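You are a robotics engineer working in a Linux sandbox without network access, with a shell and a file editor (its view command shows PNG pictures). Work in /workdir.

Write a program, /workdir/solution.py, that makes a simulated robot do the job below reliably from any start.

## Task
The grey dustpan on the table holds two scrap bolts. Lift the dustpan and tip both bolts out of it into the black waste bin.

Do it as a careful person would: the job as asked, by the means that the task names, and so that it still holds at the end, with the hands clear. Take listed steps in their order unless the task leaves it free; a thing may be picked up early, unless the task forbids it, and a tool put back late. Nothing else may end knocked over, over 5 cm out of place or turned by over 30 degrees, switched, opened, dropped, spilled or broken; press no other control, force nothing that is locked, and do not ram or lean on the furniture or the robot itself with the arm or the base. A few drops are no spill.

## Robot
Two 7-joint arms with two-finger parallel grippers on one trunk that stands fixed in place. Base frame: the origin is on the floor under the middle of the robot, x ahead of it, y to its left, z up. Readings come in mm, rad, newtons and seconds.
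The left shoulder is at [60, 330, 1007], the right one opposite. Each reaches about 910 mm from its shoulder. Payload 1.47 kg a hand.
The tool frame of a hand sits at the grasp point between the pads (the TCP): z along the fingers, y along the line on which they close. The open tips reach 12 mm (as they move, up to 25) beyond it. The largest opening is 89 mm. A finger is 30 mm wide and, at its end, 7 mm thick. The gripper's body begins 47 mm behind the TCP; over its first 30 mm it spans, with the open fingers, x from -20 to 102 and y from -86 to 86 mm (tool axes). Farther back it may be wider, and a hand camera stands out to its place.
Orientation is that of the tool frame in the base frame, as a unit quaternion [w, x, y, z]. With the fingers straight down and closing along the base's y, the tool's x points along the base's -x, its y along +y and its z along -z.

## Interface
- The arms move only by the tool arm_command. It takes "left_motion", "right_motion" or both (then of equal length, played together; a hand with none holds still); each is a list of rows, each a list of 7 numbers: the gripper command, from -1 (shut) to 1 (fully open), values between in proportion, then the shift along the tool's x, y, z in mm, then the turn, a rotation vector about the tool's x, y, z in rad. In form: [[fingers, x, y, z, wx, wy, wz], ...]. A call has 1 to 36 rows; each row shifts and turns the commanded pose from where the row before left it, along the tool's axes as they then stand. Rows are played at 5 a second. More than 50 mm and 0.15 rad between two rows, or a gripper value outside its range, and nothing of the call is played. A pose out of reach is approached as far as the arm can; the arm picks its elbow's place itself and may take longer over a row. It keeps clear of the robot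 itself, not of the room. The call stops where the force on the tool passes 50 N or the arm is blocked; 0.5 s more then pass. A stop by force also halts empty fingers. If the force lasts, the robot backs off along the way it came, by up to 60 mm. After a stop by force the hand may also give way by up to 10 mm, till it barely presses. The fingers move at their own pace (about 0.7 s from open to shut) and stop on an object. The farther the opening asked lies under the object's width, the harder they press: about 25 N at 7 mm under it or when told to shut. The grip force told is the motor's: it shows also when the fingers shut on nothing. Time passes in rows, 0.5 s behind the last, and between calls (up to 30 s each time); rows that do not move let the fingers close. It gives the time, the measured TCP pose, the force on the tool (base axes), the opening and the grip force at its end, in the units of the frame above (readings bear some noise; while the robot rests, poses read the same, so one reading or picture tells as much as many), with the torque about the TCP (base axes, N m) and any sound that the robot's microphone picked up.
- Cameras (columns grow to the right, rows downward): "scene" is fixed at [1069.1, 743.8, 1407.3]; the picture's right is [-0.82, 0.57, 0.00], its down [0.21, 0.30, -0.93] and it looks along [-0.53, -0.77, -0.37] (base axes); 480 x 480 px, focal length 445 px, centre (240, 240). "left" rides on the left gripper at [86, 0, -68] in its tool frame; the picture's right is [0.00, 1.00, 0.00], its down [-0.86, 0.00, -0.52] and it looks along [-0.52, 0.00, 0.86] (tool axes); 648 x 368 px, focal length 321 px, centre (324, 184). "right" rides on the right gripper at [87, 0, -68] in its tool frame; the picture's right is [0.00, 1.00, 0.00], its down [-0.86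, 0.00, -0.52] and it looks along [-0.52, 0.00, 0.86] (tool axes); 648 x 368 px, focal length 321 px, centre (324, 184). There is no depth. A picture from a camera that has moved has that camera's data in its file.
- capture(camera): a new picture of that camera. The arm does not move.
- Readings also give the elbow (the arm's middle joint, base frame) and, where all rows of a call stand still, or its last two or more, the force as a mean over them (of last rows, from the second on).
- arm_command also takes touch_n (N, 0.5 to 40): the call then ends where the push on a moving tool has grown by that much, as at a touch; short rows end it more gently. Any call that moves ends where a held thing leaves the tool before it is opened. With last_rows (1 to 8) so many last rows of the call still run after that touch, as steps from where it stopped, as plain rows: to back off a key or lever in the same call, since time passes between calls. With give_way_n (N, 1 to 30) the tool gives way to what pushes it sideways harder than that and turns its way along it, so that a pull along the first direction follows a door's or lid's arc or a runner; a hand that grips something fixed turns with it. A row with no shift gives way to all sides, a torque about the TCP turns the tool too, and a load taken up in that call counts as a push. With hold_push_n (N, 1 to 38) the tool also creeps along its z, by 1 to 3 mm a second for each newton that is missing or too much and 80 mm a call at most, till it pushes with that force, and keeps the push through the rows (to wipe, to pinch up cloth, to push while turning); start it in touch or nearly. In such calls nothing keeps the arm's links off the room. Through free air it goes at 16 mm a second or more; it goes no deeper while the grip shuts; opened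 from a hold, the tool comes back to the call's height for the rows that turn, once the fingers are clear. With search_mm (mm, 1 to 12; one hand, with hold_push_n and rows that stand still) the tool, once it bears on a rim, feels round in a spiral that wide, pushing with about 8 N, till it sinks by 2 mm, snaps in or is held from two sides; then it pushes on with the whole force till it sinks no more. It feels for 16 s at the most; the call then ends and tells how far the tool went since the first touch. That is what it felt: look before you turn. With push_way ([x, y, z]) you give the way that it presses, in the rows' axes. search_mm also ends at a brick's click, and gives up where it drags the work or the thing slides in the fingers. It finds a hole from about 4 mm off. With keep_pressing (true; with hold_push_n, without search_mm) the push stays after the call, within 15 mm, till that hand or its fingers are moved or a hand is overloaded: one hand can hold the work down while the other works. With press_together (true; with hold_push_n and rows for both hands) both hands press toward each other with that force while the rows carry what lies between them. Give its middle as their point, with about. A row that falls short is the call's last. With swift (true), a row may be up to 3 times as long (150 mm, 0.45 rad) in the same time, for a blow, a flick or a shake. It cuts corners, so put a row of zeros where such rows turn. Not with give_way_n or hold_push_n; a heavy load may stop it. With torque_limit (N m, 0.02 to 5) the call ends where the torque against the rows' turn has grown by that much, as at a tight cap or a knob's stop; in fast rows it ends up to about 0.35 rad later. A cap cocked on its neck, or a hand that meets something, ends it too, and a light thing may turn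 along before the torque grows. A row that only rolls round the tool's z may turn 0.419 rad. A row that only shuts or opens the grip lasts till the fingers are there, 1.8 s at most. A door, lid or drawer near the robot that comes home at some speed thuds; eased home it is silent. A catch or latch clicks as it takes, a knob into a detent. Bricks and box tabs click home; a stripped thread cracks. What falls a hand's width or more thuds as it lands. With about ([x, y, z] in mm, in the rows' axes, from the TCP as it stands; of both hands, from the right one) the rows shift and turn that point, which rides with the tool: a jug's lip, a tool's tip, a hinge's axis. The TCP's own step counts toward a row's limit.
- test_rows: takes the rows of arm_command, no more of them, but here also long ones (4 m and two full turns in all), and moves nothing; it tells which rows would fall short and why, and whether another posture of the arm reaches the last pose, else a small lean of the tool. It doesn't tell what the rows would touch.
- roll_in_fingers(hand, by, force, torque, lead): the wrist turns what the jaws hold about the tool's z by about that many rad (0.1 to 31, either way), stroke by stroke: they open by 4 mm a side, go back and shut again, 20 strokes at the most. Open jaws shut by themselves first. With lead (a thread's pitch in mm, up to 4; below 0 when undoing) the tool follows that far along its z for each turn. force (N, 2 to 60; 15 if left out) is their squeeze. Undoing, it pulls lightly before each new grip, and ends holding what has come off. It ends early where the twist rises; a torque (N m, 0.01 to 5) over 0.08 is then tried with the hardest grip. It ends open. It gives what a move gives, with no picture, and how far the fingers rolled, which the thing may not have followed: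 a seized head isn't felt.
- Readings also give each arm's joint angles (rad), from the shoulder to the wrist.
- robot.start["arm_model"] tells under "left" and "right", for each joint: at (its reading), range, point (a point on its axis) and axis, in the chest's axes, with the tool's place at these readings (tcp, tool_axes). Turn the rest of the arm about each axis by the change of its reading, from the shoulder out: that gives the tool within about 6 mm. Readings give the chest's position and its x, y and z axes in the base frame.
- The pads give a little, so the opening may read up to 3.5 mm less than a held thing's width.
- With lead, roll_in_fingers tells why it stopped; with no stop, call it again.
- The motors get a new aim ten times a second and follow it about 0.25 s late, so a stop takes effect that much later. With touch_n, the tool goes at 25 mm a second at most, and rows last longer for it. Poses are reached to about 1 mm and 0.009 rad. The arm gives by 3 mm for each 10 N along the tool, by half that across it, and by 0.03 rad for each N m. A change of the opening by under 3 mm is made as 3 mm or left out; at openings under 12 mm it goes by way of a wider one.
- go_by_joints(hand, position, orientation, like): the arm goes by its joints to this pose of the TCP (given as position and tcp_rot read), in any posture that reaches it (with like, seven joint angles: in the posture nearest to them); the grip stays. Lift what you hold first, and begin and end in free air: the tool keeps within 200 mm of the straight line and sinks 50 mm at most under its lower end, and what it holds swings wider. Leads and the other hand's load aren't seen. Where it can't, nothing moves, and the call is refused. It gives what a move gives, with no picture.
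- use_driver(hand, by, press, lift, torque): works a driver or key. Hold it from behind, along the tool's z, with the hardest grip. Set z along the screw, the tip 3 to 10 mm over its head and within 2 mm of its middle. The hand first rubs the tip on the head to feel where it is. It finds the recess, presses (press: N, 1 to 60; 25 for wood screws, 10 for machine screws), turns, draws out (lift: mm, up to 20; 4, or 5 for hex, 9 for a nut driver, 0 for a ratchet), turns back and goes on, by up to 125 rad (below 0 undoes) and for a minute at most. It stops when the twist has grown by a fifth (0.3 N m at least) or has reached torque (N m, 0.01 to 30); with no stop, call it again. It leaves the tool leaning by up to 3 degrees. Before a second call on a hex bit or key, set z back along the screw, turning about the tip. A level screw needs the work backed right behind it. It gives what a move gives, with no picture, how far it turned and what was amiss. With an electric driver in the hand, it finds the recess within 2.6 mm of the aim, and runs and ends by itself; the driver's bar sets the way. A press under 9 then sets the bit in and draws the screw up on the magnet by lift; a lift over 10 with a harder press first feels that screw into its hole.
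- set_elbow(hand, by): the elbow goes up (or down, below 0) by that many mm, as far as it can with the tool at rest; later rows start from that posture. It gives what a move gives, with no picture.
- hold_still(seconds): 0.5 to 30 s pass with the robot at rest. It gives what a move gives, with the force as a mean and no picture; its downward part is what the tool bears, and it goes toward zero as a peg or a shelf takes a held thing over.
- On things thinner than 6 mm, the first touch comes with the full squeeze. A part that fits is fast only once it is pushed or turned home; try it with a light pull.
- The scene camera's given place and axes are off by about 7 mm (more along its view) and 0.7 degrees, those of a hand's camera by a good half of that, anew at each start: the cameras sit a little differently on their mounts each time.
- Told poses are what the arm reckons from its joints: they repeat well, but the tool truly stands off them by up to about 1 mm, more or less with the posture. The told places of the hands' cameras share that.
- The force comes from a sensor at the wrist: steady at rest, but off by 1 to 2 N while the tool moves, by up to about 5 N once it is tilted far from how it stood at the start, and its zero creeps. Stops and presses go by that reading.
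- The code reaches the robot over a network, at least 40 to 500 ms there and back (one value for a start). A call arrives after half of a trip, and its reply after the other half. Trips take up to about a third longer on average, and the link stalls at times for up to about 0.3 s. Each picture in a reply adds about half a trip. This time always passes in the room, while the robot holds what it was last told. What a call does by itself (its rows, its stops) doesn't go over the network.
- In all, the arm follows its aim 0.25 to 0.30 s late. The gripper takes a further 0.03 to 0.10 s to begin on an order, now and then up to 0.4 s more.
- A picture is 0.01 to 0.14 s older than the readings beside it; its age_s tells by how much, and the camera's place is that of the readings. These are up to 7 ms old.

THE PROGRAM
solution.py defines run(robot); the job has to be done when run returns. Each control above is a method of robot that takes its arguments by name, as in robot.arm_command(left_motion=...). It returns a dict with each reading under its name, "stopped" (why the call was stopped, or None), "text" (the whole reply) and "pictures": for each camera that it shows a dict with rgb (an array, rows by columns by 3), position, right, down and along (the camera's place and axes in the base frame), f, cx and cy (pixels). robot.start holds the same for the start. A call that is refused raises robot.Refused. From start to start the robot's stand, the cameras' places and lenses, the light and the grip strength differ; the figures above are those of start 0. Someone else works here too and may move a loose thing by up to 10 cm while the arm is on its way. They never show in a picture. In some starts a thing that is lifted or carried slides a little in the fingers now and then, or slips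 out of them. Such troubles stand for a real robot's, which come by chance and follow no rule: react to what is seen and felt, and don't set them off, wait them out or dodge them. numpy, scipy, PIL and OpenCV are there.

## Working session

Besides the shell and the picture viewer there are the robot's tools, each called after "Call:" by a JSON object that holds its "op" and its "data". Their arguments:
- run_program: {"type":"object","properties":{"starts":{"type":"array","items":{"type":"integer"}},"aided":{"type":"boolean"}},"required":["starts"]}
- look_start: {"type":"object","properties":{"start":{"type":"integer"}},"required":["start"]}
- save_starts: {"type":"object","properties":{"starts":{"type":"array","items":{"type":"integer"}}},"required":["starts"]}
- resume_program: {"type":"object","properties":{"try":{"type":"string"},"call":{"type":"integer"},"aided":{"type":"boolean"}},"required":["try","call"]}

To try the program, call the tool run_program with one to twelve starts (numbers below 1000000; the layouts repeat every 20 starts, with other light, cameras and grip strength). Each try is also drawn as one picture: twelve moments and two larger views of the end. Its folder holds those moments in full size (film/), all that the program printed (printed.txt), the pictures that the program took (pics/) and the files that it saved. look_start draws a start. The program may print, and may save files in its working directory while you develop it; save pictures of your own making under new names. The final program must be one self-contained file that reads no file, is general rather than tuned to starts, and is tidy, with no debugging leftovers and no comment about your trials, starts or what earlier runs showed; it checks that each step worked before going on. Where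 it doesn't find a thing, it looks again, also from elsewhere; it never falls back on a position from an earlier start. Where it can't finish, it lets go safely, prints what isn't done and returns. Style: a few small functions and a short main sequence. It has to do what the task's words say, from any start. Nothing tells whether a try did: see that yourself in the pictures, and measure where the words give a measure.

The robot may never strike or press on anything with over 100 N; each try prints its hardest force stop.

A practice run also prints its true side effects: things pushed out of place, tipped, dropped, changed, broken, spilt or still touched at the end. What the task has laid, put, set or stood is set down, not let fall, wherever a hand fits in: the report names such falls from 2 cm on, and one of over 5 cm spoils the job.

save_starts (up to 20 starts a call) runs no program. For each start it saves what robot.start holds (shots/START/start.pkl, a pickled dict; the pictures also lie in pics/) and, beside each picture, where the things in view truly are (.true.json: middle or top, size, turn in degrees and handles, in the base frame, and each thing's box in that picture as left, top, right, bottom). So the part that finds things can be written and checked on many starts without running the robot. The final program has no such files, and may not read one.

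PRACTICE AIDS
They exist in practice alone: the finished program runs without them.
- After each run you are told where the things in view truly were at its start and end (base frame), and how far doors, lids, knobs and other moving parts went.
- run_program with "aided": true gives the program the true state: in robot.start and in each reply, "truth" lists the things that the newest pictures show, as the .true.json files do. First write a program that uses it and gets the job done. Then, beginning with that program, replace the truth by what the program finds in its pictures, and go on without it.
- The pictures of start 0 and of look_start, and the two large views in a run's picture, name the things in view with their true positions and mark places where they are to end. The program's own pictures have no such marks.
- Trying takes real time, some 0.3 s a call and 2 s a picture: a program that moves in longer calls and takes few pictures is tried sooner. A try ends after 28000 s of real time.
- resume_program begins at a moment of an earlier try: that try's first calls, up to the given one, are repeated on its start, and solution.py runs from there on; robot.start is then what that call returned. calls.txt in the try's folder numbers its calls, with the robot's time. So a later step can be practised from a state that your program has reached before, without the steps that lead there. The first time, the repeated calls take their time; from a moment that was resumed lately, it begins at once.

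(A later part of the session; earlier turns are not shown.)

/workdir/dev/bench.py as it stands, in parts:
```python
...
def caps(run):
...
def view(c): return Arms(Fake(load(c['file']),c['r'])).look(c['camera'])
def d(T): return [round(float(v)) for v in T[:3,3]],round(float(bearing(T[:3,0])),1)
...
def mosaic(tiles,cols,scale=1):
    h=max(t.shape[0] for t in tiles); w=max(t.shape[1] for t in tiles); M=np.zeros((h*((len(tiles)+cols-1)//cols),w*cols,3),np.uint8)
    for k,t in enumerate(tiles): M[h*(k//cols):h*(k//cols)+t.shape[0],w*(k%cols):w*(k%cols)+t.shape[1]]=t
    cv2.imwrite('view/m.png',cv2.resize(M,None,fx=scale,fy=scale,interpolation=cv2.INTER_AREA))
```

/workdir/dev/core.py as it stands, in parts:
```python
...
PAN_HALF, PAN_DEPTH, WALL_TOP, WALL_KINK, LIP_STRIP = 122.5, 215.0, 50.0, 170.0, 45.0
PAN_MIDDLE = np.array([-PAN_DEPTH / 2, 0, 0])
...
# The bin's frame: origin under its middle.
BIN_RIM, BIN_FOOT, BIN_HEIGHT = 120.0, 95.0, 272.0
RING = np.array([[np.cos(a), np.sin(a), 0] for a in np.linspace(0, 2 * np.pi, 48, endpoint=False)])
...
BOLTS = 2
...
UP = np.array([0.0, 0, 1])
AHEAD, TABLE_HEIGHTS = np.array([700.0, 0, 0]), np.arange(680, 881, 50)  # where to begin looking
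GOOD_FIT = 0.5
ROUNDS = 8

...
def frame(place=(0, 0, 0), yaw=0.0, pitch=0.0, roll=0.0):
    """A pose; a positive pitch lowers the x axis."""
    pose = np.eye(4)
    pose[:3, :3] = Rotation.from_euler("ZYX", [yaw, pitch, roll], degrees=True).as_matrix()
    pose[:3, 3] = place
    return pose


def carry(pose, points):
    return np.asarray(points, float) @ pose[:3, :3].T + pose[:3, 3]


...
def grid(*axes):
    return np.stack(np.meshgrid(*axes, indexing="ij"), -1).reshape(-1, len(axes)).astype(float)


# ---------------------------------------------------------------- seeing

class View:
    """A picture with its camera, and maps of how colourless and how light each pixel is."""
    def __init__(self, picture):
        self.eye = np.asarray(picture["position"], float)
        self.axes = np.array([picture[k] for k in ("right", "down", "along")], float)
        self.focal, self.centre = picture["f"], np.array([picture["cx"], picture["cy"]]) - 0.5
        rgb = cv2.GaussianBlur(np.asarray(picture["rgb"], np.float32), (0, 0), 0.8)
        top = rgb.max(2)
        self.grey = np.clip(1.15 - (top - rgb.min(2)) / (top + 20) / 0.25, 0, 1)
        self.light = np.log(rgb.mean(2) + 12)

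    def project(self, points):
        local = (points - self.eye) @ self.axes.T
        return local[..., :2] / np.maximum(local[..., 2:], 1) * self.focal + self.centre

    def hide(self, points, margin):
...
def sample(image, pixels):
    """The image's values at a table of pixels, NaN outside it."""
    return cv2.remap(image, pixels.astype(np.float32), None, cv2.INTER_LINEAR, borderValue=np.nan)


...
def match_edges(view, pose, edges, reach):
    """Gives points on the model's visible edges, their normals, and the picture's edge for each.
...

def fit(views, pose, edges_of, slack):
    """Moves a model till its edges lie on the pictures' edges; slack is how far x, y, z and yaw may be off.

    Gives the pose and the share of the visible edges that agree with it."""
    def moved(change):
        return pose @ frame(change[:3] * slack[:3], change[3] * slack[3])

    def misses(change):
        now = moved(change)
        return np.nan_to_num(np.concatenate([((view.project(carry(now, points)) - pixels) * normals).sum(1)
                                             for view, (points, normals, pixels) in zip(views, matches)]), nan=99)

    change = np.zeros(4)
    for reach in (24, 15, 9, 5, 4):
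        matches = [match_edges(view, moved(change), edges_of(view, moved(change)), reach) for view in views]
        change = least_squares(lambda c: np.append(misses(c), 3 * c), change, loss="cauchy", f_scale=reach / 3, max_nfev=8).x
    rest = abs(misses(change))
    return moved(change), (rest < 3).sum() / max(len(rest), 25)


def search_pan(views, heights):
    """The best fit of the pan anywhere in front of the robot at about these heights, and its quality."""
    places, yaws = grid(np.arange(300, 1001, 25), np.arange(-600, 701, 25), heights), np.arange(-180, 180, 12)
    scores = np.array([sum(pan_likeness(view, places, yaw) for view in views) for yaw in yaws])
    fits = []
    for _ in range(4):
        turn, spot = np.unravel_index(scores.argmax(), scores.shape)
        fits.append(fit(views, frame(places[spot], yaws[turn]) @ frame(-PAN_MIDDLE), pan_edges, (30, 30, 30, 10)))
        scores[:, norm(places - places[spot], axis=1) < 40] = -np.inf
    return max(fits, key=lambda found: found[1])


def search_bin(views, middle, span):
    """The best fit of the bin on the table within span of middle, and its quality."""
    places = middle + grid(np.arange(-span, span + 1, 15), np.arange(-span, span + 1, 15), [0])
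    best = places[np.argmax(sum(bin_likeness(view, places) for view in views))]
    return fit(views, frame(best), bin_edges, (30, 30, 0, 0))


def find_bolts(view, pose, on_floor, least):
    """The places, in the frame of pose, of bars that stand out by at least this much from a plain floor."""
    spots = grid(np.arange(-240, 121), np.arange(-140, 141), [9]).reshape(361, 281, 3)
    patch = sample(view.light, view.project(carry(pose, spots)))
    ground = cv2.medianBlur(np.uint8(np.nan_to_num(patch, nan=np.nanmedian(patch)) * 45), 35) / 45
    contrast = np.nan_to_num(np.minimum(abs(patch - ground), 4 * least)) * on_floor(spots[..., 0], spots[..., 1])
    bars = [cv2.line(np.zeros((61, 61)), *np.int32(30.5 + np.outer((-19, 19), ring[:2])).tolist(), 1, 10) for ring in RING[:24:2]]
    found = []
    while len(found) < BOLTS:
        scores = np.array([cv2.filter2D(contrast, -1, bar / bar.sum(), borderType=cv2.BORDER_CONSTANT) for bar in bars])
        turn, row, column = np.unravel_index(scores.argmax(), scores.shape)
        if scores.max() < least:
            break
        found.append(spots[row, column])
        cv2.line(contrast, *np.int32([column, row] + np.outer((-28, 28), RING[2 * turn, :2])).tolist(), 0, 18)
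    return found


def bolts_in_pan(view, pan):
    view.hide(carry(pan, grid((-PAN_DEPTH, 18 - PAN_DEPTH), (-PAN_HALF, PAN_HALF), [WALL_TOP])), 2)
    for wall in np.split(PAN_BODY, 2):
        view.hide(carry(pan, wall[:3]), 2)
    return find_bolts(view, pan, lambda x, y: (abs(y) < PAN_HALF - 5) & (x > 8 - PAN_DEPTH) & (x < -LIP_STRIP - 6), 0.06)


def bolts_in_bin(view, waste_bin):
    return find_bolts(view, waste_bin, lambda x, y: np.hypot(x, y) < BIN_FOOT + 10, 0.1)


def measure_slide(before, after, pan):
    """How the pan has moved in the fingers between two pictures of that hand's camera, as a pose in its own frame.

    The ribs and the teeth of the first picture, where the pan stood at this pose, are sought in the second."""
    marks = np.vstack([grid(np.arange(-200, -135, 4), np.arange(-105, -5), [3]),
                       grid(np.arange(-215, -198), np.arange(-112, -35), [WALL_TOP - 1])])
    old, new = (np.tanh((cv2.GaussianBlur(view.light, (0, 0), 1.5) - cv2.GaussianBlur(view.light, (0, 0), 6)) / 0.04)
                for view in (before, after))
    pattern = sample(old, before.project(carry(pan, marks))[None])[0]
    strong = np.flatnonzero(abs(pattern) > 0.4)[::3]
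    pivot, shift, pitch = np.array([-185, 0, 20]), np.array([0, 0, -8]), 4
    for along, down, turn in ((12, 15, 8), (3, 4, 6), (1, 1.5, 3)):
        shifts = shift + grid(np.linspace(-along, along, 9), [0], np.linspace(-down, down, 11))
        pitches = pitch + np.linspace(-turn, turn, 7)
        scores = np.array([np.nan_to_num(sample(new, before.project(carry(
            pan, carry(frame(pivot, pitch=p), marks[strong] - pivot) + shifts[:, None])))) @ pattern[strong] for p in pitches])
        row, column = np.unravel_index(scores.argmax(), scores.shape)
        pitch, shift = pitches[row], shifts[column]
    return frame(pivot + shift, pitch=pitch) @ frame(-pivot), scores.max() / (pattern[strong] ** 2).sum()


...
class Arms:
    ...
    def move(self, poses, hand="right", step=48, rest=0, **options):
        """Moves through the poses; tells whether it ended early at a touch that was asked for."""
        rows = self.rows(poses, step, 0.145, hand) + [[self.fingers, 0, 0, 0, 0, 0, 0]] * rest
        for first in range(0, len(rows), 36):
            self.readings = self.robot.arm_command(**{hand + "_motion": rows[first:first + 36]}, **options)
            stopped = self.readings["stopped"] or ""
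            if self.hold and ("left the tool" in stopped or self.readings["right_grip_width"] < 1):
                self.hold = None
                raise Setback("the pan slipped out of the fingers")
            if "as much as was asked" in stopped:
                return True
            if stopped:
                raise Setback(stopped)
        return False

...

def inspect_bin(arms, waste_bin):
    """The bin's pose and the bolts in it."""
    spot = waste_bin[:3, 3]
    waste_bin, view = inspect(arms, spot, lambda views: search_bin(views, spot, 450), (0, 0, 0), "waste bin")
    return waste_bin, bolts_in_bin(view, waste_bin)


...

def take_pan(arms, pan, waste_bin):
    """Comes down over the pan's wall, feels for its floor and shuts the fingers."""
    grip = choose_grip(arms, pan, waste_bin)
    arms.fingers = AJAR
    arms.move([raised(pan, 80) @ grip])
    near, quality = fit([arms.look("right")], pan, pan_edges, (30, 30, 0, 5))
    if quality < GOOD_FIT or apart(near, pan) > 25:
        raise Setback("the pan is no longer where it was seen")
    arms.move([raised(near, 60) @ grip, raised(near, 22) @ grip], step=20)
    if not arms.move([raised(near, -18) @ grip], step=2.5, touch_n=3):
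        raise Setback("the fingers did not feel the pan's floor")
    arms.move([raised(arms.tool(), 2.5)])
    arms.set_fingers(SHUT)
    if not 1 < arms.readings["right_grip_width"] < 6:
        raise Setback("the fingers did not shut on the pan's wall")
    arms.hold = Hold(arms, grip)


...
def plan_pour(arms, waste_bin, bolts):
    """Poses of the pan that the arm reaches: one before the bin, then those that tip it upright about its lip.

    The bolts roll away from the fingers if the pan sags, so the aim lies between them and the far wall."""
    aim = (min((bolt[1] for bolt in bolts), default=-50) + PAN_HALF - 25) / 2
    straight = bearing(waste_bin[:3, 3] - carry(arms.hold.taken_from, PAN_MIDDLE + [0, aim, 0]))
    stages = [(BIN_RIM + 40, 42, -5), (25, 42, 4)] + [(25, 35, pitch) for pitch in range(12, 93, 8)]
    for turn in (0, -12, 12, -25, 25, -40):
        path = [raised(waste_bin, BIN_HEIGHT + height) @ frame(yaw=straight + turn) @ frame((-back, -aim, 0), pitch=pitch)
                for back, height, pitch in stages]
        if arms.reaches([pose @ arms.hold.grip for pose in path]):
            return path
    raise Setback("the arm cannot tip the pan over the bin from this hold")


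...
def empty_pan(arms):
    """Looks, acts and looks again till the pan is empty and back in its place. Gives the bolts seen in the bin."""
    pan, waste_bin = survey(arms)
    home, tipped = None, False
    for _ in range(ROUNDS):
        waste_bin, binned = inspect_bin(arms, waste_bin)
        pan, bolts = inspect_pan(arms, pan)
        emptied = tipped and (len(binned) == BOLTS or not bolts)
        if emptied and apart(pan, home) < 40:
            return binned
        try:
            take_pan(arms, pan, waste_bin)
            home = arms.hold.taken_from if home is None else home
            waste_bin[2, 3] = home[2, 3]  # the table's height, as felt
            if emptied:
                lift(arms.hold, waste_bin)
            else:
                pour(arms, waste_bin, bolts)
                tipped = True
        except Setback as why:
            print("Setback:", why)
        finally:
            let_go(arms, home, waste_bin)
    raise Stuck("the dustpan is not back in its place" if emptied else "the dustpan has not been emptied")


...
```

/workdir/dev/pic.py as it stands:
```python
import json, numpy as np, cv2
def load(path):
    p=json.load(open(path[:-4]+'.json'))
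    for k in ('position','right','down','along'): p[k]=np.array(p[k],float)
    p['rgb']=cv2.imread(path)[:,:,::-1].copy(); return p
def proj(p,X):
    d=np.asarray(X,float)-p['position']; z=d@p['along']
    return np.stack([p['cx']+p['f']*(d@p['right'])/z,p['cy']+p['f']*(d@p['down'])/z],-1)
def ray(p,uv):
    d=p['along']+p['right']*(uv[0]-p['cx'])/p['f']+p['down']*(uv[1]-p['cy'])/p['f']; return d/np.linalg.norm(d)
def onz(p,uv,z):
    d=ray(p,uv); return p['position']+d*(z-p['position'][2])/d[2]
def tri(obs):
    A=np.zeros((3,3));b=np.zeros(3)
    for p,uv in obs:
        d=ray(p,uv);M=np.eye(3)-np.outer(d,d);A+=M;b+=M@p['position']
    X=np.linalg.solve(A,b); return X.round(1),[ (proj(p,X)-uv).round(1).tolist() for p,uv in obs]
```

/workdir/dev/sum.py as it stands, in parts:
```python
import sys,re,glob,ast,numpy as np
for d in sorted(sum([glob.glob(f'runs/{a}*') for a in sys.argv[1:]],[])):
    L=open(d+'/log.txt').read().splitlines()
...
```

```bash
cd /workdir; cat > dev/t7.py <<'E'
from bench import *
np.set_printoptions(suppress=True)
R=[]
for run in sorted(glob.glob('runs/01[01]_*')):
    C=caps(run); k=[i for i,c in enumerate(C) if c['stack'][0]=='inspect_pan'][0]; out=[]
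    for c in C[:2]+C[k:k+3]:
        pic=load(c['file']); v=View(pic); L=np.log(cv2.GaussianBlur(pic['rgb'].astype(np.float32),(0,0),1.5)+12)
        L-=L[...,1:2]
        px=np.stack([sample(np.ascontiguousarray(L[...,i]),v.project(carry(c['pan'],grid(np.arange(-180,-60,10),np.arange(-70,70,10),[3])))[None])[0] for i in (0,2)],1); pan=np.nanmedian(px,0)
        F=L[::3,::3].reshape(-1,3); o=np.argsort(F[:,0]-F[:,2]); n=len(o)
        R.append(np.concatenate([pan-np.median(F[o[int(n*a):int(n*b)]],0)[[0,2]] for a,b in((.05,.15),(.1,.2),(.15,.25))]))
    if '104' in run: print(np.round(R[-5:],2))
e=np.array(R); print(e.mean(0).round(3),e.std(0).round(3),e.min(0).round(2),e.max(0).round(2),sep='\n')
E
python dev/t7.py
```

```text
[[-0.   -0.02 -0.    0.01 -0.01  0.03]
 [ 0.02 -0.05 -0.   -0.04 -0.01 -0.02]
 [ 0.01 -0.02 -0.   -0.01 -0.02 -0.  ]
 [ 0.03 -0.05  0.02 -0.02 -0.01 -0.02]
 [ 0.01 -0.03  0.01 -0.02  0.   -0.01]]
[ 0.017 -0.027  0.004 -0.017 -0.011 -0.005]
[0.013 0.017 0.013 0.017 0.015 0.016]
[-0.   -0.05 -0.03 -0.05 -0.05 -0.04]
[0.06 0.   0.03 0.01 0.01 0.03]
```

```bash
cd /workdir; python - <<'E'
s=open('dev/core.py').read()
s=s.replace('''        top = rgb.max(2)
        self.grey = np.clip(1.15 - (top - rgb.min(2)) / (top + 20) / 0.25, 0, 1)
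        self.light = np.log(rgb.mean(2) + 12)
''','''        self.light = np.log(rgb.mean(2) + 12)
        colour = np.log(rgb + 12) - self.light[..., None]
        some = colour[::4, ::4].reshape(-1, 3)
        neutral = np.array_split(some[np.argsort(some[:, 0] - some[:, 2])], 10)[1]  # wood and floor are warmer than grey things
        self.grey = np.clip(1.2 - np.ptp(colour - np.median(neutral, 0), axis=2) / 0.25, 0, 1)
''')
i=s.index('def fit(views'); j=s.index('def search_pan(')
s=s[:i]+'''def fit(views, pose, edges_of, slack):
    """Moves a model till its edges lie on the pictures' edges; slack is how far x, y, z and yaw may be off.

    Each camera may stand a little off its told place. Gives the pose and the share of visible edges that agree."""
    def moved(change):
        return pose @ frame(change[:3] * slack[:3], change[3] * slack[3])

    def as_seen(change):
        return [frame(offset * CAMERA_SLACK) @ moved(change) for offset in change[4:].reshape(-1, 3)]

    def misses(change):
        return np.nan_to_num(np.concatenate([((view.project(carry(now, points)) - pixels) * normals).sum(1) for
                                             view, now, (points, normals, pixels) in zip(views, as_seen(change), matches)]), nan=99)

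    def cost(change):
        miss = misses(change) / reach * 4
        return np.append(np.sign(miss) * np.sqrt(np.log1p(miss ** 2)), change)

    change = np.zeros(4 + 3 * len(views))
    for reach in (24, 15, 9, 5, 4):
        matches = [match_edges(view, now, edges_of(view, now), reach) for view, now in zip(views, as_seen(change))]
        change = least_squares(cost, change, method="lm", max_nfev=80).x
    rest = abs(misses(change))
    return moved(change), (rest < 2.5).sum() / max(len(rest), 25)


'''+s[j:]
s=s.replace("GOOD_FIT = 0.5\n","CAMERA_SLACK, GOOD_FIT = 6.0, 0.6\n")
open('dev/core.py','w').write(s)
E
cat > dev/t8.py <<'E'
from bench import *
for run in sorted(sum([glob.glob(f'runs/{a}*') for a in sys.argv[1:]],[])):
    C=caps(run); out=[]; t=time.time()
    for k,c in enumerate(C):
        st=c['stack']
        if st[0]=='survey' and c['camera']=='right':
            V=[view(c),view(C[k+1])]; P,q=search_pan(V,TABLE_HEIGHTS); B,qb=search_bin(V,AHEAD+UP*P[2,3],450); z=P[2,3]
            out.append(f"S{d(inv(c['pan'])@P)[0]} {q:.2f} b{d(inv(c['bin'])@B)[0][:2]} {qb:.2f}")
        if st[0]=='inspect_pan' and c['camera']=='right':
            P,q=search_pan([view(c),view(C[k+1])],[z]); out.append(f"P{d(inv(c['pan'])@P)} {q:.2f}")
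        if st[0]=='inspect_bin' and c['camera']=='right':
            B,q=search_bin([view(c),view(C[k+1])],np.r_[c['bin'][:2,3],z],450); out.append(f"B{d(inv(c['bin'])@B)[0][:2]} {q:.2f}")
        if st==['take_pan'] and c['r']['right_grip_width']>20:
            N,q=fit([view(c)],P,pan_edges,(30,30,10,5)); out.append(f"N{d(inv(c['pan'])@N)} {q:.2f}")
    print(run[-3:],' '.join(out[:6]).replace(', ',','),f'{time.time()-t:.0f}s')
E
python dev/t8.py 010 011
```

```text
t10 S[-1,-2,-7] 0.93 b[3,-9] 0.95 B[2,-9] 0.94 P([-1,1,-2],0.6) 0.87 N([-2,3,-1],0.4) 0.78 B[2,-8] 0.94 P([-1,4,-2],1.0) 0.90 4s
rt2 S[-2,-1,-8] 0.97 b[2,-5] 0.96 B[0,-2] 0.94 P([-4,-2,-5],0.3) 0.91 N([-6,-2,-5],0.2) 0.76 B[0,-3] 0.96 P([-3,-3,-5],-0.2) 0.93 5s
100 S[0,8,2] 0.88 b[14,-10] 0.93 B[6,-7] 0.93 P([-1,2,-1],0.3) 0.86 N([0,-3,-9],-0.1) 0.82 B[6,-7] 0.94 P([0,3,-1],0.2) 0.87 6s
101 S[2,-3,-2] 0.95 b[4,-12] 0.95 B[7,-6] 0.95 P([-2,3,4],0.8) 0.94 N([-8,-2,3],0.8) 0.87 B[7,-7] 0.95 P([-2,3,4],1.0) 0.95 7s
102 S[1,-4,-4] 0.96 b[1,-10] 0.94 B[1,-8] 0.93 P([2,-1,0],0.6) 0.91 N([-2,1,-2],0.5) 0.76 B[1,-8] 0.94 P([2,-1,1],0.1) 0.91 4s
103 S[-1,4,-7] 0.97 b[7,-7] 0.95 B[6,-5] 0.93 P([-1,4,-3],0.4) 0.94 N([-3,2,-4],0.2) 0.88 B[6,-6] 0.93 P([-2,3,-3],0.5) 0.93 4s
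104 S[1,-7,-3] 0.96 b[-3,-9] 0.93 B[-3,-9] 0.94 P([4,-6,0],-0.2) 0.95 N([4,3,1],-0.5) 0.78 B[-3,-9] 0.92 P([3,-7,0],-0.2) 0.95 4s
105 S[-2,3,-2] 0.97 b[9,-7] 0.97 B[5,-4] 0.95 P([-3,4,-1],0.4) 0.93 N([0,-1,-2],0.2) 0.80 B[6,-5] 0.96 P([-3,5,-1],0.7) 0.95 4s
106 S[-1,1,2] 0.96 b[6,-8] 0.94 B[6,-8] 0.94 P([2,2,2],0.1) 0.93 N([1,0,2],-0.3) 0.94 B[5,-9] 0.94 P([2,3,2],0.5) 0.90 4s
107 S[-3,-4,5] 0.97 b[0,-6] 0.95 B[-3,-1] 0.93 P([-3,-4,8],0.3) 0.94 N([3,-2,8],0.0) 0.84 B[-3,-1] 0.91 P([-3,-2,8],0.7) 0.94 4s
108 S[1,2,-2] 0.96 b[8,-10] 0.97 B[8,-4] 0.96 P([-3,3,-1],0.2) 0.92 N([-3,-2,-2],-0.2) 0.83 B[8,-4] 0.97 P([-3,3,0],-0.0) 0.94 4s
109 S[-3,-1,-1] 0.97 b[1,-5] 0.94 B[-2,-7] 0.94 P([1,-3,-1],-0.1) 0.94 N([1,2,-4],-0.1) 0.91 B[-2,-6] 0.94 P([1,-4,-1],-0.5) 0.95 4s
110 S[-1,-3,-2] 0.97 b[1,-5] 0.92 B[-1,-5] 0.92 P([2,-3,-3],-0.1) 0.93 N([3,-2,1],-0.4) 0.87 B[0,-5] 0.91 P([1,-5,-3],-0.4) 0.93 4s
111 S[-9,2,-4] 0.89 b[9,-2] 0.94 B[8,-6] 0.97 P([-3,6,0],0.4) 0.89 N([-5,5,-3],0.3) 0.84 B[8,-7] 0.97 P([-4,8,0],0.6) 0.90 4s
```

```bash
cd /workdir; cat > dev/mkpatch.py <<'E'
from bench import *
import os
out=pickle.load(open('dev/patches.pkl','rb')) if os.path.exists('dev/patches.pkl') else {}
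for run in sorted(sum([glob.glob(f'runs/{a}*') for a in sys.argv[1:]],[])):
    C=caps(run)
    for k,c in enumerate(C):
        st=c['stack']
        if st[0] in('inspect_pan','inspect_bin') and c['camera']=='right':
            V=[view(c),view(C[k+1])]
            P,q=search_pan(V,[768]) if st[0]=='inspect_pan' else search_bin(V,np.r_[c['bin'][:2,3],768],450)
            if q>.6: out[c['file']]=dict(kind=st[0][8:],pose=P,c=c,bolts=[carry(inv(P),b) for b in c['bolts']])
pickle.dump(out,open('dev/patches.pkl','wb')); print(len(out))
E
python dev/mkpatch.py 010 011; cat > dev/t9.py <<'E'
from bench import *
D=pickle.load(open('dev/patches.pkl','rb')); tiles=[]
for kind,xs,ys in(('pan',np.arange(-230,-30),np.arange(-130,130)),('bin',np.arange(-110,110),np.arange(-130,130))):
  for f,e in [x for x in D.items() if x[1]['kind']==kind][4:25][::2][:10]+[x for x in D.items() if x[1]['kind']==kind][5:13][::4]:
    v=view(e['c']); p=sample(v.light,v.project(carry(e['pose'],grid(xs,ys,[9]).reshape(len(xs),len(ys),3))))
    p=np.nan_to_num(p-np.nanmedian(p)); tiles.append(np.repeat(np.clip(128+p*200,0,255).astype(np.uint8)[...,None],3,2))
mosaic(tiles,6)
E
python dev/t9.py
```

```text
62
```

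View /workdir/view/m.png

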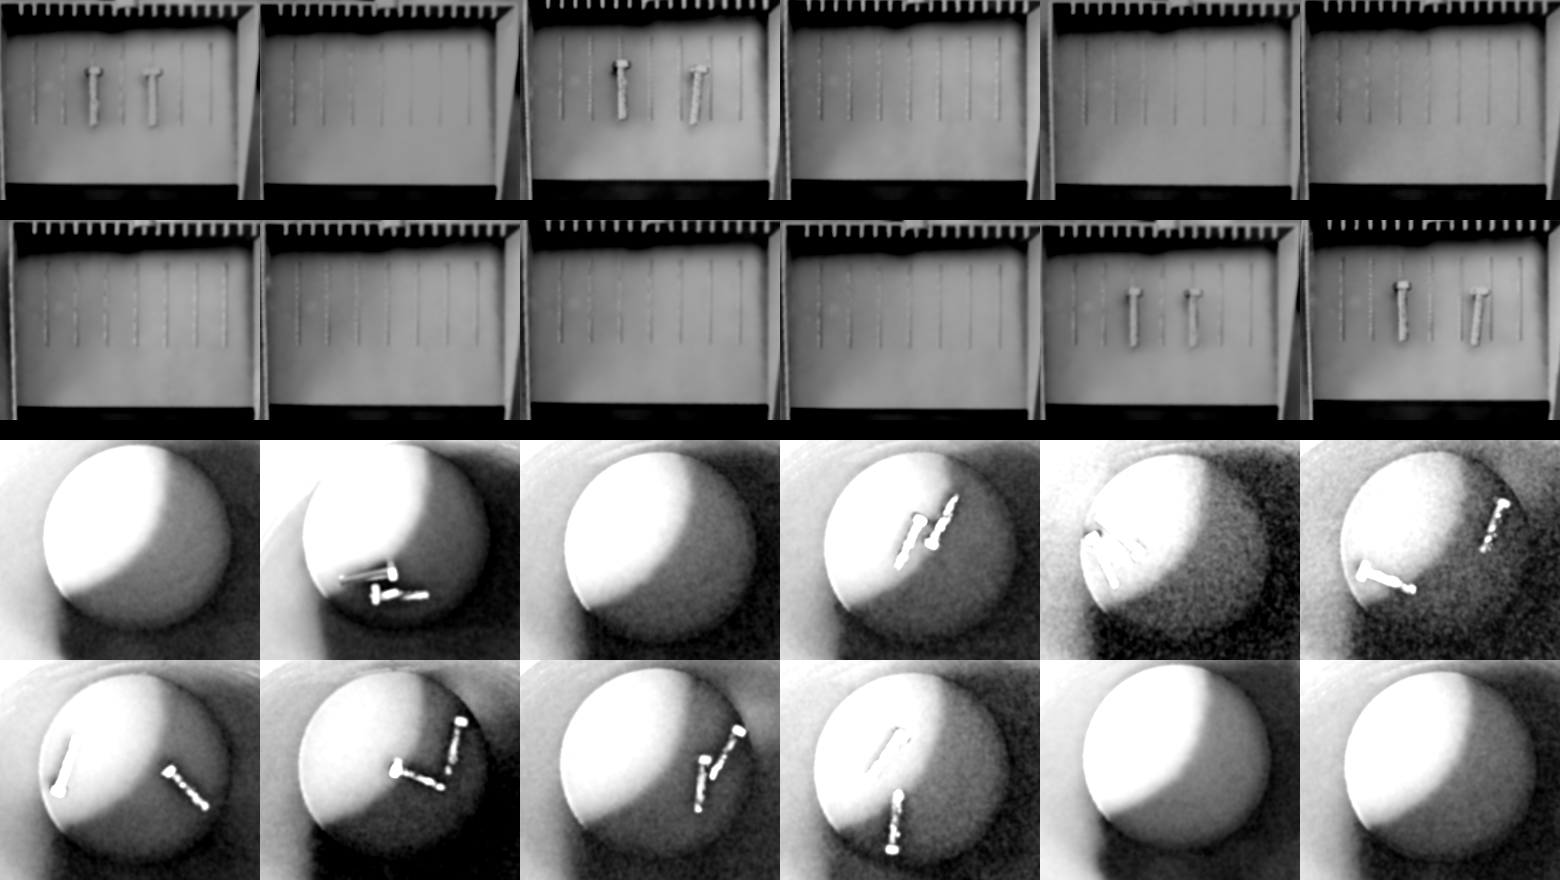

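```bash
cd /workdir; python - <<'E'
s=open('dev/core.py').read()
i=s.index('def find_bolts('); j=s.index('def measure_slide(')
s=s[:i]+'''def find_bolts(view, pose, on_floor, least):
    """Places, in the frame of pose, of bars on a floor that are lighter than both their sides by at least this much."""
    def strip(angle, aside, width):
        along, across = np.moveaxis(carry(frame(yaw=angle), window)[..., :2], -1, 0)
        kernel = (abs(along) < 22) * np.exp(-((across - aside) / width) ** 2)
        return cv2.filter2D(patch, -1, kernel / kernel.sum())

    spots = grid(np.arange(-240, 121), np.arange(-140, 141), [9]).reshape(361, 281, 3)
    window = grid(np.arange(-27, 28), np.arange(-27, 28), [0]).reshape(55, 55, 3)
    patch = sample(view.light, view.project(carry(pose, spots)))
    patch = np.nan_to_num(patch, nan=np.nanmedian(patch))
    angles = np.arange(0, 180, 10)
    scores = np.array([strip(a, 0, 3) - np.maximum(strip(a, 8, 1.5), strip(a, -8, 1.5)) for a in angles])
    scores *= on_floor(spots[..., 0], spots[..., 1])
    found = []
    while len(found) < BOLTS and scores.max() > least:
        turn, row, column = np.unravel_index(scores.argmax(), scores.shape)
        found.append(spots[row, column]); SC.append(scores.max())
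        along, across = np.moveaxis(abs(carry(frame(yaw=angles[turn]), spots - found[-1])[..., :2]), -1, 0)
        scores[:, (along < 52) & (across < 11)] = 0
    return found


def bolts_in_pan(view, pan):
    return find_bolts(view, pan, lambda x, y: (abs(y) < PAN_HALF - 8) & (x > 15 - PAN_DEPTH) & (x < -LIP_STRIP - 12), 0.06)


def bolts_in_bin(view, waste_bin):
    return find_bolts(view, waste_bin, lambda x, y: np.hypot(x, y) < BIN_FOOT + 5, 0.1)


'''+s[j:]
open('dev/core.py','w').write(s.replace("; SC.append(scores.max())",""))
E
cat > dev/t10.py <<'E'
import sys; sys.path.insert(0,'dev')
from bench import *
src=open('dev/core.py').read().replace("found.append(spots[row, column])","found.append(spots[row, column]); SC.append(scores.max())").replace("len(found) < BOLTS and scores.max() > least","len(found) < 3")
ns={'SC':[]}; exec(src,ns)
D=pickle.load(open('dev/patches.pkl','rb'))
for kind in('pan','bin'):
    T=[];F=[];miss=[]
    for f,e in D.items():
        if e['kind']!=kind: continue
        ns['SC'].clear(); found=ns['bolts_in_'+kind](view(e['c']),e['pose'])
        true=[b for b in e['bolts'] if b[2]<40 and (np.hypot(*b[:2])<105 if kind=='bin' else abs(b[1])<125 and -215<b[0]<0)]
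        for p,sc in zip(found,ns['SC']):
            m=[i for i,b in enumerate(true) if norm(b[:2]-p[:2])<30]
            if m: true.pop(min(m,key=lambda i:norm(true[i][:2]-p[:2]))); T.append((round(float(sc),3),f[5:-10]))
            else: F.append((round(float(sc),3),f[5:-10],p[:2].tolist()))
        miss+=[(f[5:-10],b.round().tolist()) for b in true]
    print(kind,len(T),'true lowest',sorted(T)[:6],'median',sorted(T)[len(T)//2][0]); print('false highest',sorted(F)[::-1][:6]); print('missed',miss)
E
python dev/t10.py
```

```text
pan 26 true lowest [(0.087, '011_start108/pics/009'), (0.091, '011_start103/pics/010'), (0.094, '011_start102/pics/010'), (0.098, '011_start106/pics/009'), (0.103, '010_start2/pics/009'), (0.104, '011_start110/pics/010')] median 0.165
false highest [(0.26, '011_start100/pics/027', [-119.0, 114.0]), (0.244, '011_start100/pics/009', [-58.0, 111.0]), (0.241, '011_start100/pics/061', [-112.0, 112.0]), (0.24, '011_start100/pics/027', [-58.0, 111.0]), (0.24, '011_start100/pics/009', [-116.0, 114.0]), (0.224, '011_start100/pics/061', [-58.0, 109.0])]
missed [('010_start10/pics/009', [-132.0, 31.0, 14.0]), ('010_start2/pics/009', [-130.0, 32.0, 17.0]), ('011_start100/pics/009', [-133.0, 29.0, 13.0]), ('011_start100/pics/027', [-133.0, 29.0, 13.0]), ('011_start107/pics/009', [-130.0, 34.0, 4.0]), ('011_start109/pics/009', [-135.0, 33.0, 13.0]), ('011_start110/pics/010', [-135.0, 33.0, 15.0]), ('011_start111/pics/009', [-130.0, 25.0, 12.0])]
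bin 28 true lowest [(0.469, '011_start100/pics/057'), (0.577, '011_start106/pics/038'), (0.645, '011_start111/pics/038'), (0.658, '011_start110/pics/040'), (0.664, '011_start110/pics/040'), (0.683, '011_start105/pics/038')] median 0.861
false highest [(0.436, '011_start105/pics/038', [-13.0, 10.0]), (0.424, '010_start2/pics/038', [23.0, -16.0]), (0.391, '011_start108/pics/038', [45.0, -39.0]), (0.38, '011_start111/pics/038', [28.0, -79.0]), (0.375, '011_start100/pics/057', [33.0, -15.0]), (0.374, '011_start106/pics/038', [-42.0, 75.0])]
missed []
```

```bash
cd /workdir; python - <<'E'
s=open('dev/core.py').read()
i=s.index('def find_bolts('); j=s.index('def measure_slide(')
s=s[:i]+'''def find_bolts(view, pose, spots, on_floor, least):
    """Which spots (a 1 mm grid in the frame of pose) hold a bar that is lighter than both its sides by least."""
    def turned(points, angle):
        return np.moveaxis(carry(frame(yaw=angle), points)[..., :2], -1, 0)

    def strip(angle, aside, width):
        along, across = turned(plane(-27, 27, -27, 27), angle)
        kernel = (abs(along) < 22) * np.exp(-((across - aside) / width) ** 2)
        return cv2.filter2D(patch, -1, kernel / kernel.sum())

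    patch = sample(view.light, view.project(carry(pose, spots)))
    patch = np.nan_to_num(patch, nan=np.nanmedian(patch))
    ground = cv2.morphologyEx(patch, cv2.MORPH_OPEN, np.ones((21, 21)))
    found, angles = [], np.arange(0, 180, 10)
    while len(found) < BOLTS:
        scores = np.array([strip(a, 0, 3) - np.maximum(strip(a, 8, 1.5), strip(a, -8, 1.5)) for a in angles]) * on_floor
        turn, row, column = np.unravel_index(scores.argmax(), scores.shape)
        if scores.max() < least:
            break
        found.append(spots[row, column])
        along, across = turned(spots - found[-1], angles[turn])
        patch = np.where((abs(along) < 42) & (abs(across) < 11), ground, patch)
    return found


def bolts_in_pan(view, pan):
    spots = plane(-230, -25, -135, 135)
    on_floor = norm((spots - PAN_MIDDLE + [20, 3, 0])[..., :2] / [70, 105], np.inf, axis=-1) < 1
    return find_bolts(view, fit([view], pan, pan_edges, (30, 30, 10, 5))[0], spots, on_floor, 0.065)


def bolts_in_bin(view, waste_bin):
    spots = plane(-130, 130, -130, 130)
    return find_bolts(view, waste_bin, spots, norm(spots, axis=-1) < BIN_FOOT + 10, 0.2)


'''+s[j:]
s=s.replace('''

# ---------------------------------------------------------------- seeing''','''

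def plane(x0, x1, y0, y1):
    """A table of points 1 mm apart, at the height of a lying bolt."""
    return grid(np.arange(x0, x1 + 1), np.arange(y0, y1 + 1), [9]).reshape(x1 - x0 + 1, -1, 3)


# ---------------------------------------------------------------- seeing''')
open('dev/core.py','w').write(s)
t=open('dev/t10.py').read()
t=t.replace('.replace("len(found) < BOLTS and scores.max() > least","len(found) < 3")','.replace("len(found) < BOLTS:","len(found) < 3:").replace("scores.max() < least","False")')
open('dev/t10.py','w').write(t)
E
python dev/t10.py
```

```text
pan 30 true lowest [(0.083, '011_start108/pics/009'), (0.085, '011_start100/pics/009'), (0.085, '011_start100/pics/027'), (0.091, '011_start106/pics/009'), (0.095, '011_start102/pics/010'), (0.095, '011_start103/pics/010')] median 0.158
false highest [(0.126, '011_start101/pics/090', [-197.0, 99.0]), (0.116, '011_start101/pics/057', [-197.0, 98.0]), (0.104, '011_start104/pics/009', [-197.0, 100.0]), (0.103, '011_start101/pics/033', [-197.0, 99.0]), (0.102, '011_start111/pics/009', [-197.0, 99.0]), (0.101, '011_start111/pics/042', [-197.0, 99.0])]
missed [('010_start10/pics/009', [-132.0, 31.0, 14.0]), ('010_start2/pics/009', [-130.0, 32.0, 17.0]), ('011_start109/pics/009', [-135.0, 33.0, 13.0]), ('011_start110/pics/010', [-135.0, 33.0, 15.0])]
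bin 28 true lowest [(0.341, '011_start106/pics/038'), (0.411, '011_start100/pics/057'), (0.571, '011_start111/pics/038'), (0.658, '011_start110/pics/040'), (0.664, '011_start110/pics/040'), (0.683, '011_start105/pics/038')] median 0.861
false highest [(0.17, '011_start104/pics/039', [3.0, -86.0]), (0.144, '011_start100/pics/057', [-96.0, -40.0]), (0.13, '011_start111/pics/038', [32.0, -81.0]), (0.112, '011_start102/pics/040', [22.0, -79.0]), (0.087, '011_start103/pics/041', [31.0, -81.0]), (0.086, '011_start105/pics/038', [-18.0, 82.0])]
missed []
```

```bash
cd /workdir; cat > dev/t11.py <<'E'
from bench import *
D=pickle.load(open('dev/patches.pkl','rb'))
def turned(points, angle): return np.moveaxis(carry(frame(yaw=angle), points)[..., :2], -1, 0)
def find(view,pose,spots,on_floor,cap,half):
    patch = sample(view.light, view.project(carry(pose, spots)))
    patch = np.nan_to_num(patch, nan=np.nanmedian(patch))
    ground = cv2.medianBlur(np.uint8(patch * 45), 31) / 45
    con=np.minimum(abs(patch-ground),cap)*on_floor
    angles=np.arange(0,180,15); bars=[(abs(np.stack(turned(plane(-27,27,-27,27),a),-1))<[24,half]).all(-1)*1. for a in angles]; out=[]
    for _ in range(3):
        sc=np.array([cv2.filter2D(con,-1,b/b.sum()) for b in bars]); t,r,c=np.unravel_index(sc.argmax(),sc.shape)
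        out.append((spots[r,c],sc.max()/cap)); al,ac=turned(spots-spots[r,c],angles[t]); con[(abs(al)<42)&(abs(ac)<12)]=0
    return out
items=[]
for f,e in D.items():
    v=view(e['c']); P=e['pose']
    if e['kind']=='pan': P2=fit([v],P,pan_edges,(30,30,10,5))[0]
    else: P2=P
    items.append((f,e,v,P2))
for kind,cap,half in(('pan',.1,8),('pan',.16,8),('pan',.25,8),('bin',.5,5),('bin',.8,5),('bin',.5,7)):
    T=[];F=[];miss=[]
    for f,e,v,P in items:
        if e['kind']!=kind: continue
        if kind=='pan': spots=plane(-230,-25,-135,135); on=(spots[...,0]>-180)&(spots[...,0]<-55)&(abs(spots[...,1]+2)<106)
        else: spots=plane(-130,130,-130,130); on=norm(spots,axis=-1)<105
        true=[b for b in e['bolts'] if b[2]<40 and (np.hypot(*b[:2])<105 if kind=='bin' else abs(b[1])<125 and -215<b[0]<0)]
        for p,sc in find(v,P,spots,on,cap,half):
            m=[i for i,b in enumerate(true) if norm(b[:2]-p[:2])<30]
            if m: true.pop(min(m,key=lambda i:norm(true[i][:2]-p[:2]))); T.append(round(float(sc),2))
            else: F.append((round(float(sc),2),p[:2].tolist()))
        miss+=[(f[5:-10],b.round().tolist()) for b in true]
    print(kind,cap,half,len(T),'true lowest',sorted(T)[:6],'false highest',sorted(F)[::-1][:4],'missed',len(miss))
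E
python dev/t11.py
```

```text
pan 0.1 8 34 true lowest [0.42, 0.53, 0.62, 0.63, 0.63, 0.64] false highest [(0.5, [-156.0, 96.0]), (0.47, [-156.0, 96.0]), (0.47, [-156.0, 96.0]), (0.43, [-156.0, 96.0])] missed 0
pan 0.16 8 34 true lowest [0.29, 0.38, 0.43, 0.43, 0.44, 0.46] false highest [(0.32, [-156.0, 96.0]), (0.3, [-156.0, 96.0]), (0.3, [-156.0, 96.0]), (0.27, [-156.0, 96.0])] missed 0
pan 0.25 8 34 true lowest [0.19, 0.26, 0.28, 0.28, 0.29, 0.31] false highest [(0.21, [-156.0, 96.0]), (0.2, [-127.0, 26.0]), (0.19, [-156.0, 96.0]), (0.17, [-156.0, 96.0])] missed 0
bin 0.5 5 28 true lowest [0.44, 0.48, 0.63, 0.64, 0.7, 0.71] false highest [(0.45, [52.0, -76.0]), (0.43, [50.0, -77.0]), (0.42, [55.0, -69.0]), (0.42, [53.0, -75.0])] missed 0
bin 0.8 5 28 true lowest [0.31, 0.36, 0.51, 0.54, 0.58, 0.59] false highest [(0.28, [52.0, -76.0]), (0.27, [74.0, -21.0]), (0.27, [50.0, -77.0]), (0.26, [55.0, -69.0])] missed 0
bin 0.5 7 28 true lowest [0.38, 0.4, 0.41, 0.53, 0.58, 0.62] false highest [(0.42, [51.0, -78.0]), (0.4, [50.0, -78.0]), (0.38, [56.0, -69.0]), (0.38, [50.0, -81.0])] missed 0
```

```bash
cd /workdir; python - <<'E'
s=open('dev/core.py').read()
s=s.replace("""    on_floor = norm((spots - PAN_MIDDLE + [20, 3, 0])[..., :2] / [70, 105], np.inf, axis=-1) < 1
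    return find_bolts(view, fit([view], pan, pan_edges, (30, 30, 10, 5))[0], spots, on_floor, 0.065)""","""    on_floor = (abs(spots[..., 0] + 120) < 65) & (abs(spots[..., 1] + 5) < 105)
    return find_bolts(view, fit([view], pan, pan_edges, (30, 30, 10, 5))[0], spots, on_floor, 0.07)""")
s=s.replace("BIN_FOOT + 10, 0.2)","BIN_FOOT + 10, 0.22)")
s=s.replace('pan, pan_edges, (30, 30, 0, 5))','pan, pan_edges, (30, 30, 10, 5))')
s=s.replace("emptied = tipped and (len(binned) == BOLTS or not bolts)","emptied = home is not None and (len(binned) == BOLTS or tipped and not bolts)")
s=s.replace("aim = (min((bolt[1] for bolt in bolts), default=-50) + PAN_HALF - 25) / 2","aim = (min([bolt[1] for bolt in bolts] + [-30]) + PAN_HALF - 25) / 2")
open('dev/core.py','w').write(s)
E
python dev/t10.py; cat > dev/t12.py <<'E'
from bench import *
sets=[]
for run in sorted(glob.glob('runs/01[01]_*')):
    C=caps(run)
    for k,c in enumerate(C[:6]):
        if c['stack'][0] in('survey','inspect_bin') and c['camera']=='right': sets.append((c['stack'][0],[view(c),view(C[k+1])],c['bin']))
for foot,rim,h in((95,120,272),(92,120,272),(92,118,272),(90,118,270),(93,117,270),(95,118,268)):
    core.BIN_BODY=np.vstack([RING*foot,RING*rim+[0,0,h]])
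    for kind in('survey','inspect_bin'):
        E=np.array([[*(r[0]-B)[:2,3],r[1]] for k,V,B in sets if k==kind for r in [fit(V,B@frame((8,8,0)),bin_edges,(30,30,0,0))]])
        print(foot,rim,h,kind,E.mean(0).round(2),E.std(0).round(2),end=' | ')
    print()
E
python dev/t12.py
```

```text
pan 33 true lowest [(0.056, '011_start110/pics/010'), (0.058, '010_start10/pics/009'), (0.065, '011_start109/pics/009'), (0.083, '011_start108/pics/009'), (0.085, '011_start100/pics/009'), (0.085, '011_start100/pics/027')] median 0.144
false highest [(0.092, '011_start101/pics/033', [-125.0, 98.0]), (0.089, '011_start101/pics/057', [-125.0, 97.0]), (0.081, '011_start101/pics/009', [-167.0, 98.0]), (0.077, '011_start110/pics/043', [-167.0, 99.0]), (0.073, '011_start107/pics/009', [-168.0, 98.0]), (0.072, '011_start109/pics/041', [-167.0, 97.0])]
missed [('010_start2/pics/009', [-130.0, 32.0, 17.0])]
bin 28 true lowest [(0.341, '011_start106/pics/038'), (0.411, '011_start100/pics/057'), (0.571, '011_start111/pics/038'), (0.658, '011_start110/pics/040'), (0.664, '011_start110/pics/040'), (0.683, '011_start105/pics/038')] median 0.861
false highest [(0.17, '011_start104/pics/039', [3.0, -86.0]), (0.144, '011_start100/pics/057', [-96.0, -40.0]), (0.13, '011_start111/pics/038', [32.0, -81.0]), (0.112, '011_start102/pics/040', [22.0, -79.0]), (0.087, '011_start103/pics/041', [31.0, -81.0]), (0.086, '011_start105/pics/038', [-18.0, 82.0])]
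missed []
95 120 272 survey [ 4.58 -7.32  0.95] [4.56 2.52 0.01] | 95 120 272 inspect_bin [ 3.04 -5.83  0.94] [3.89 2.37 0.01] | 
92 120 272 survey [ 0.38 -3.    0.94] [4.57 2.46 0.01] | 92 120 272 inspect_bin [ 1.67 -2.09  0.94] [3.88 2.38 0.01] | 
92 118 272 survey [-1.49 -0.98  0.94] [4.66 2.52 0.01] | 92 118 272 inspect_bin [ 0.35 -0.67  0.94] [3.91 2.34 0.02] | 
90 118 270 survey [-5.12  2.7   0.94] [4.6  2.44 0.01] | 90 118 270 inspect_bin [-0.88  2.62  0.94] [3.88 2.32 0.01] | 
93 117 270 survey [-2.05 -0.46  0.95] [4.69 2.52 0.01] | 93 117 270 inspect_bin [-0.2  -0.24  0.94] [3.92 2.35 0.02] | 
95 118 268 survey [ 0.75 -3.25  0.95] [4.63 2.52 0.01] | 95 118 268 inspect_bin [ 0.96 -2.4   0.94] [3.89 2.34 0.02] | 
```

```bash
cd /workdir; python - <<'E'
s=open('dev/core.py').read()
s=s.replace("abs(spots[..., 1] + 5) < 105","abs(spots[..., 1] + 12) < 98").replace("120.0, 95.0, 272.0","118.0, 92.0, 272.0")
open('dev/core.py','w').write(s)
E
python dev/t10.py | head -2 | cut -c1-400; cat dev/core.py dev/harness.py > solution.py; grep OUT-OF runs/011_start101/log.txt | cut -c1-120
```

```text
pan 33 true lowest [(0.056, '011_start110/pics/010'), (0.058, '010_start10/pics/009'), (0.065, '011_start109/pics/009'), (0.083, '011_start108/pics/009'), (0.085, '011_start100/pics/009'), (0.085, '011_start100/pics/027')] median 0.144
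false highest [(0.065, '011_start101/pics/009', [-125.0, 11.0]), (0.064, '011_start110/pics/010', [-133.0, 10.0]), (0.061, '011_start104/pics/009', [-123.0, 11.0]), (0.06, '011_start108/pics/009', [-134.0, 10.0]), (0.059, '011_start111/pics/009', [-129.0, 10.0]), (0.059, '011_start107/pics/009', [-124.0, 11.0])]
   mv 103.1 7 [563, 253, 1074] w 40.2 Fz -1.4 pan [686.0, 259.0, 802.0] -89.0 0 bin [755, -188] [[748, -199, 781], [727,
```

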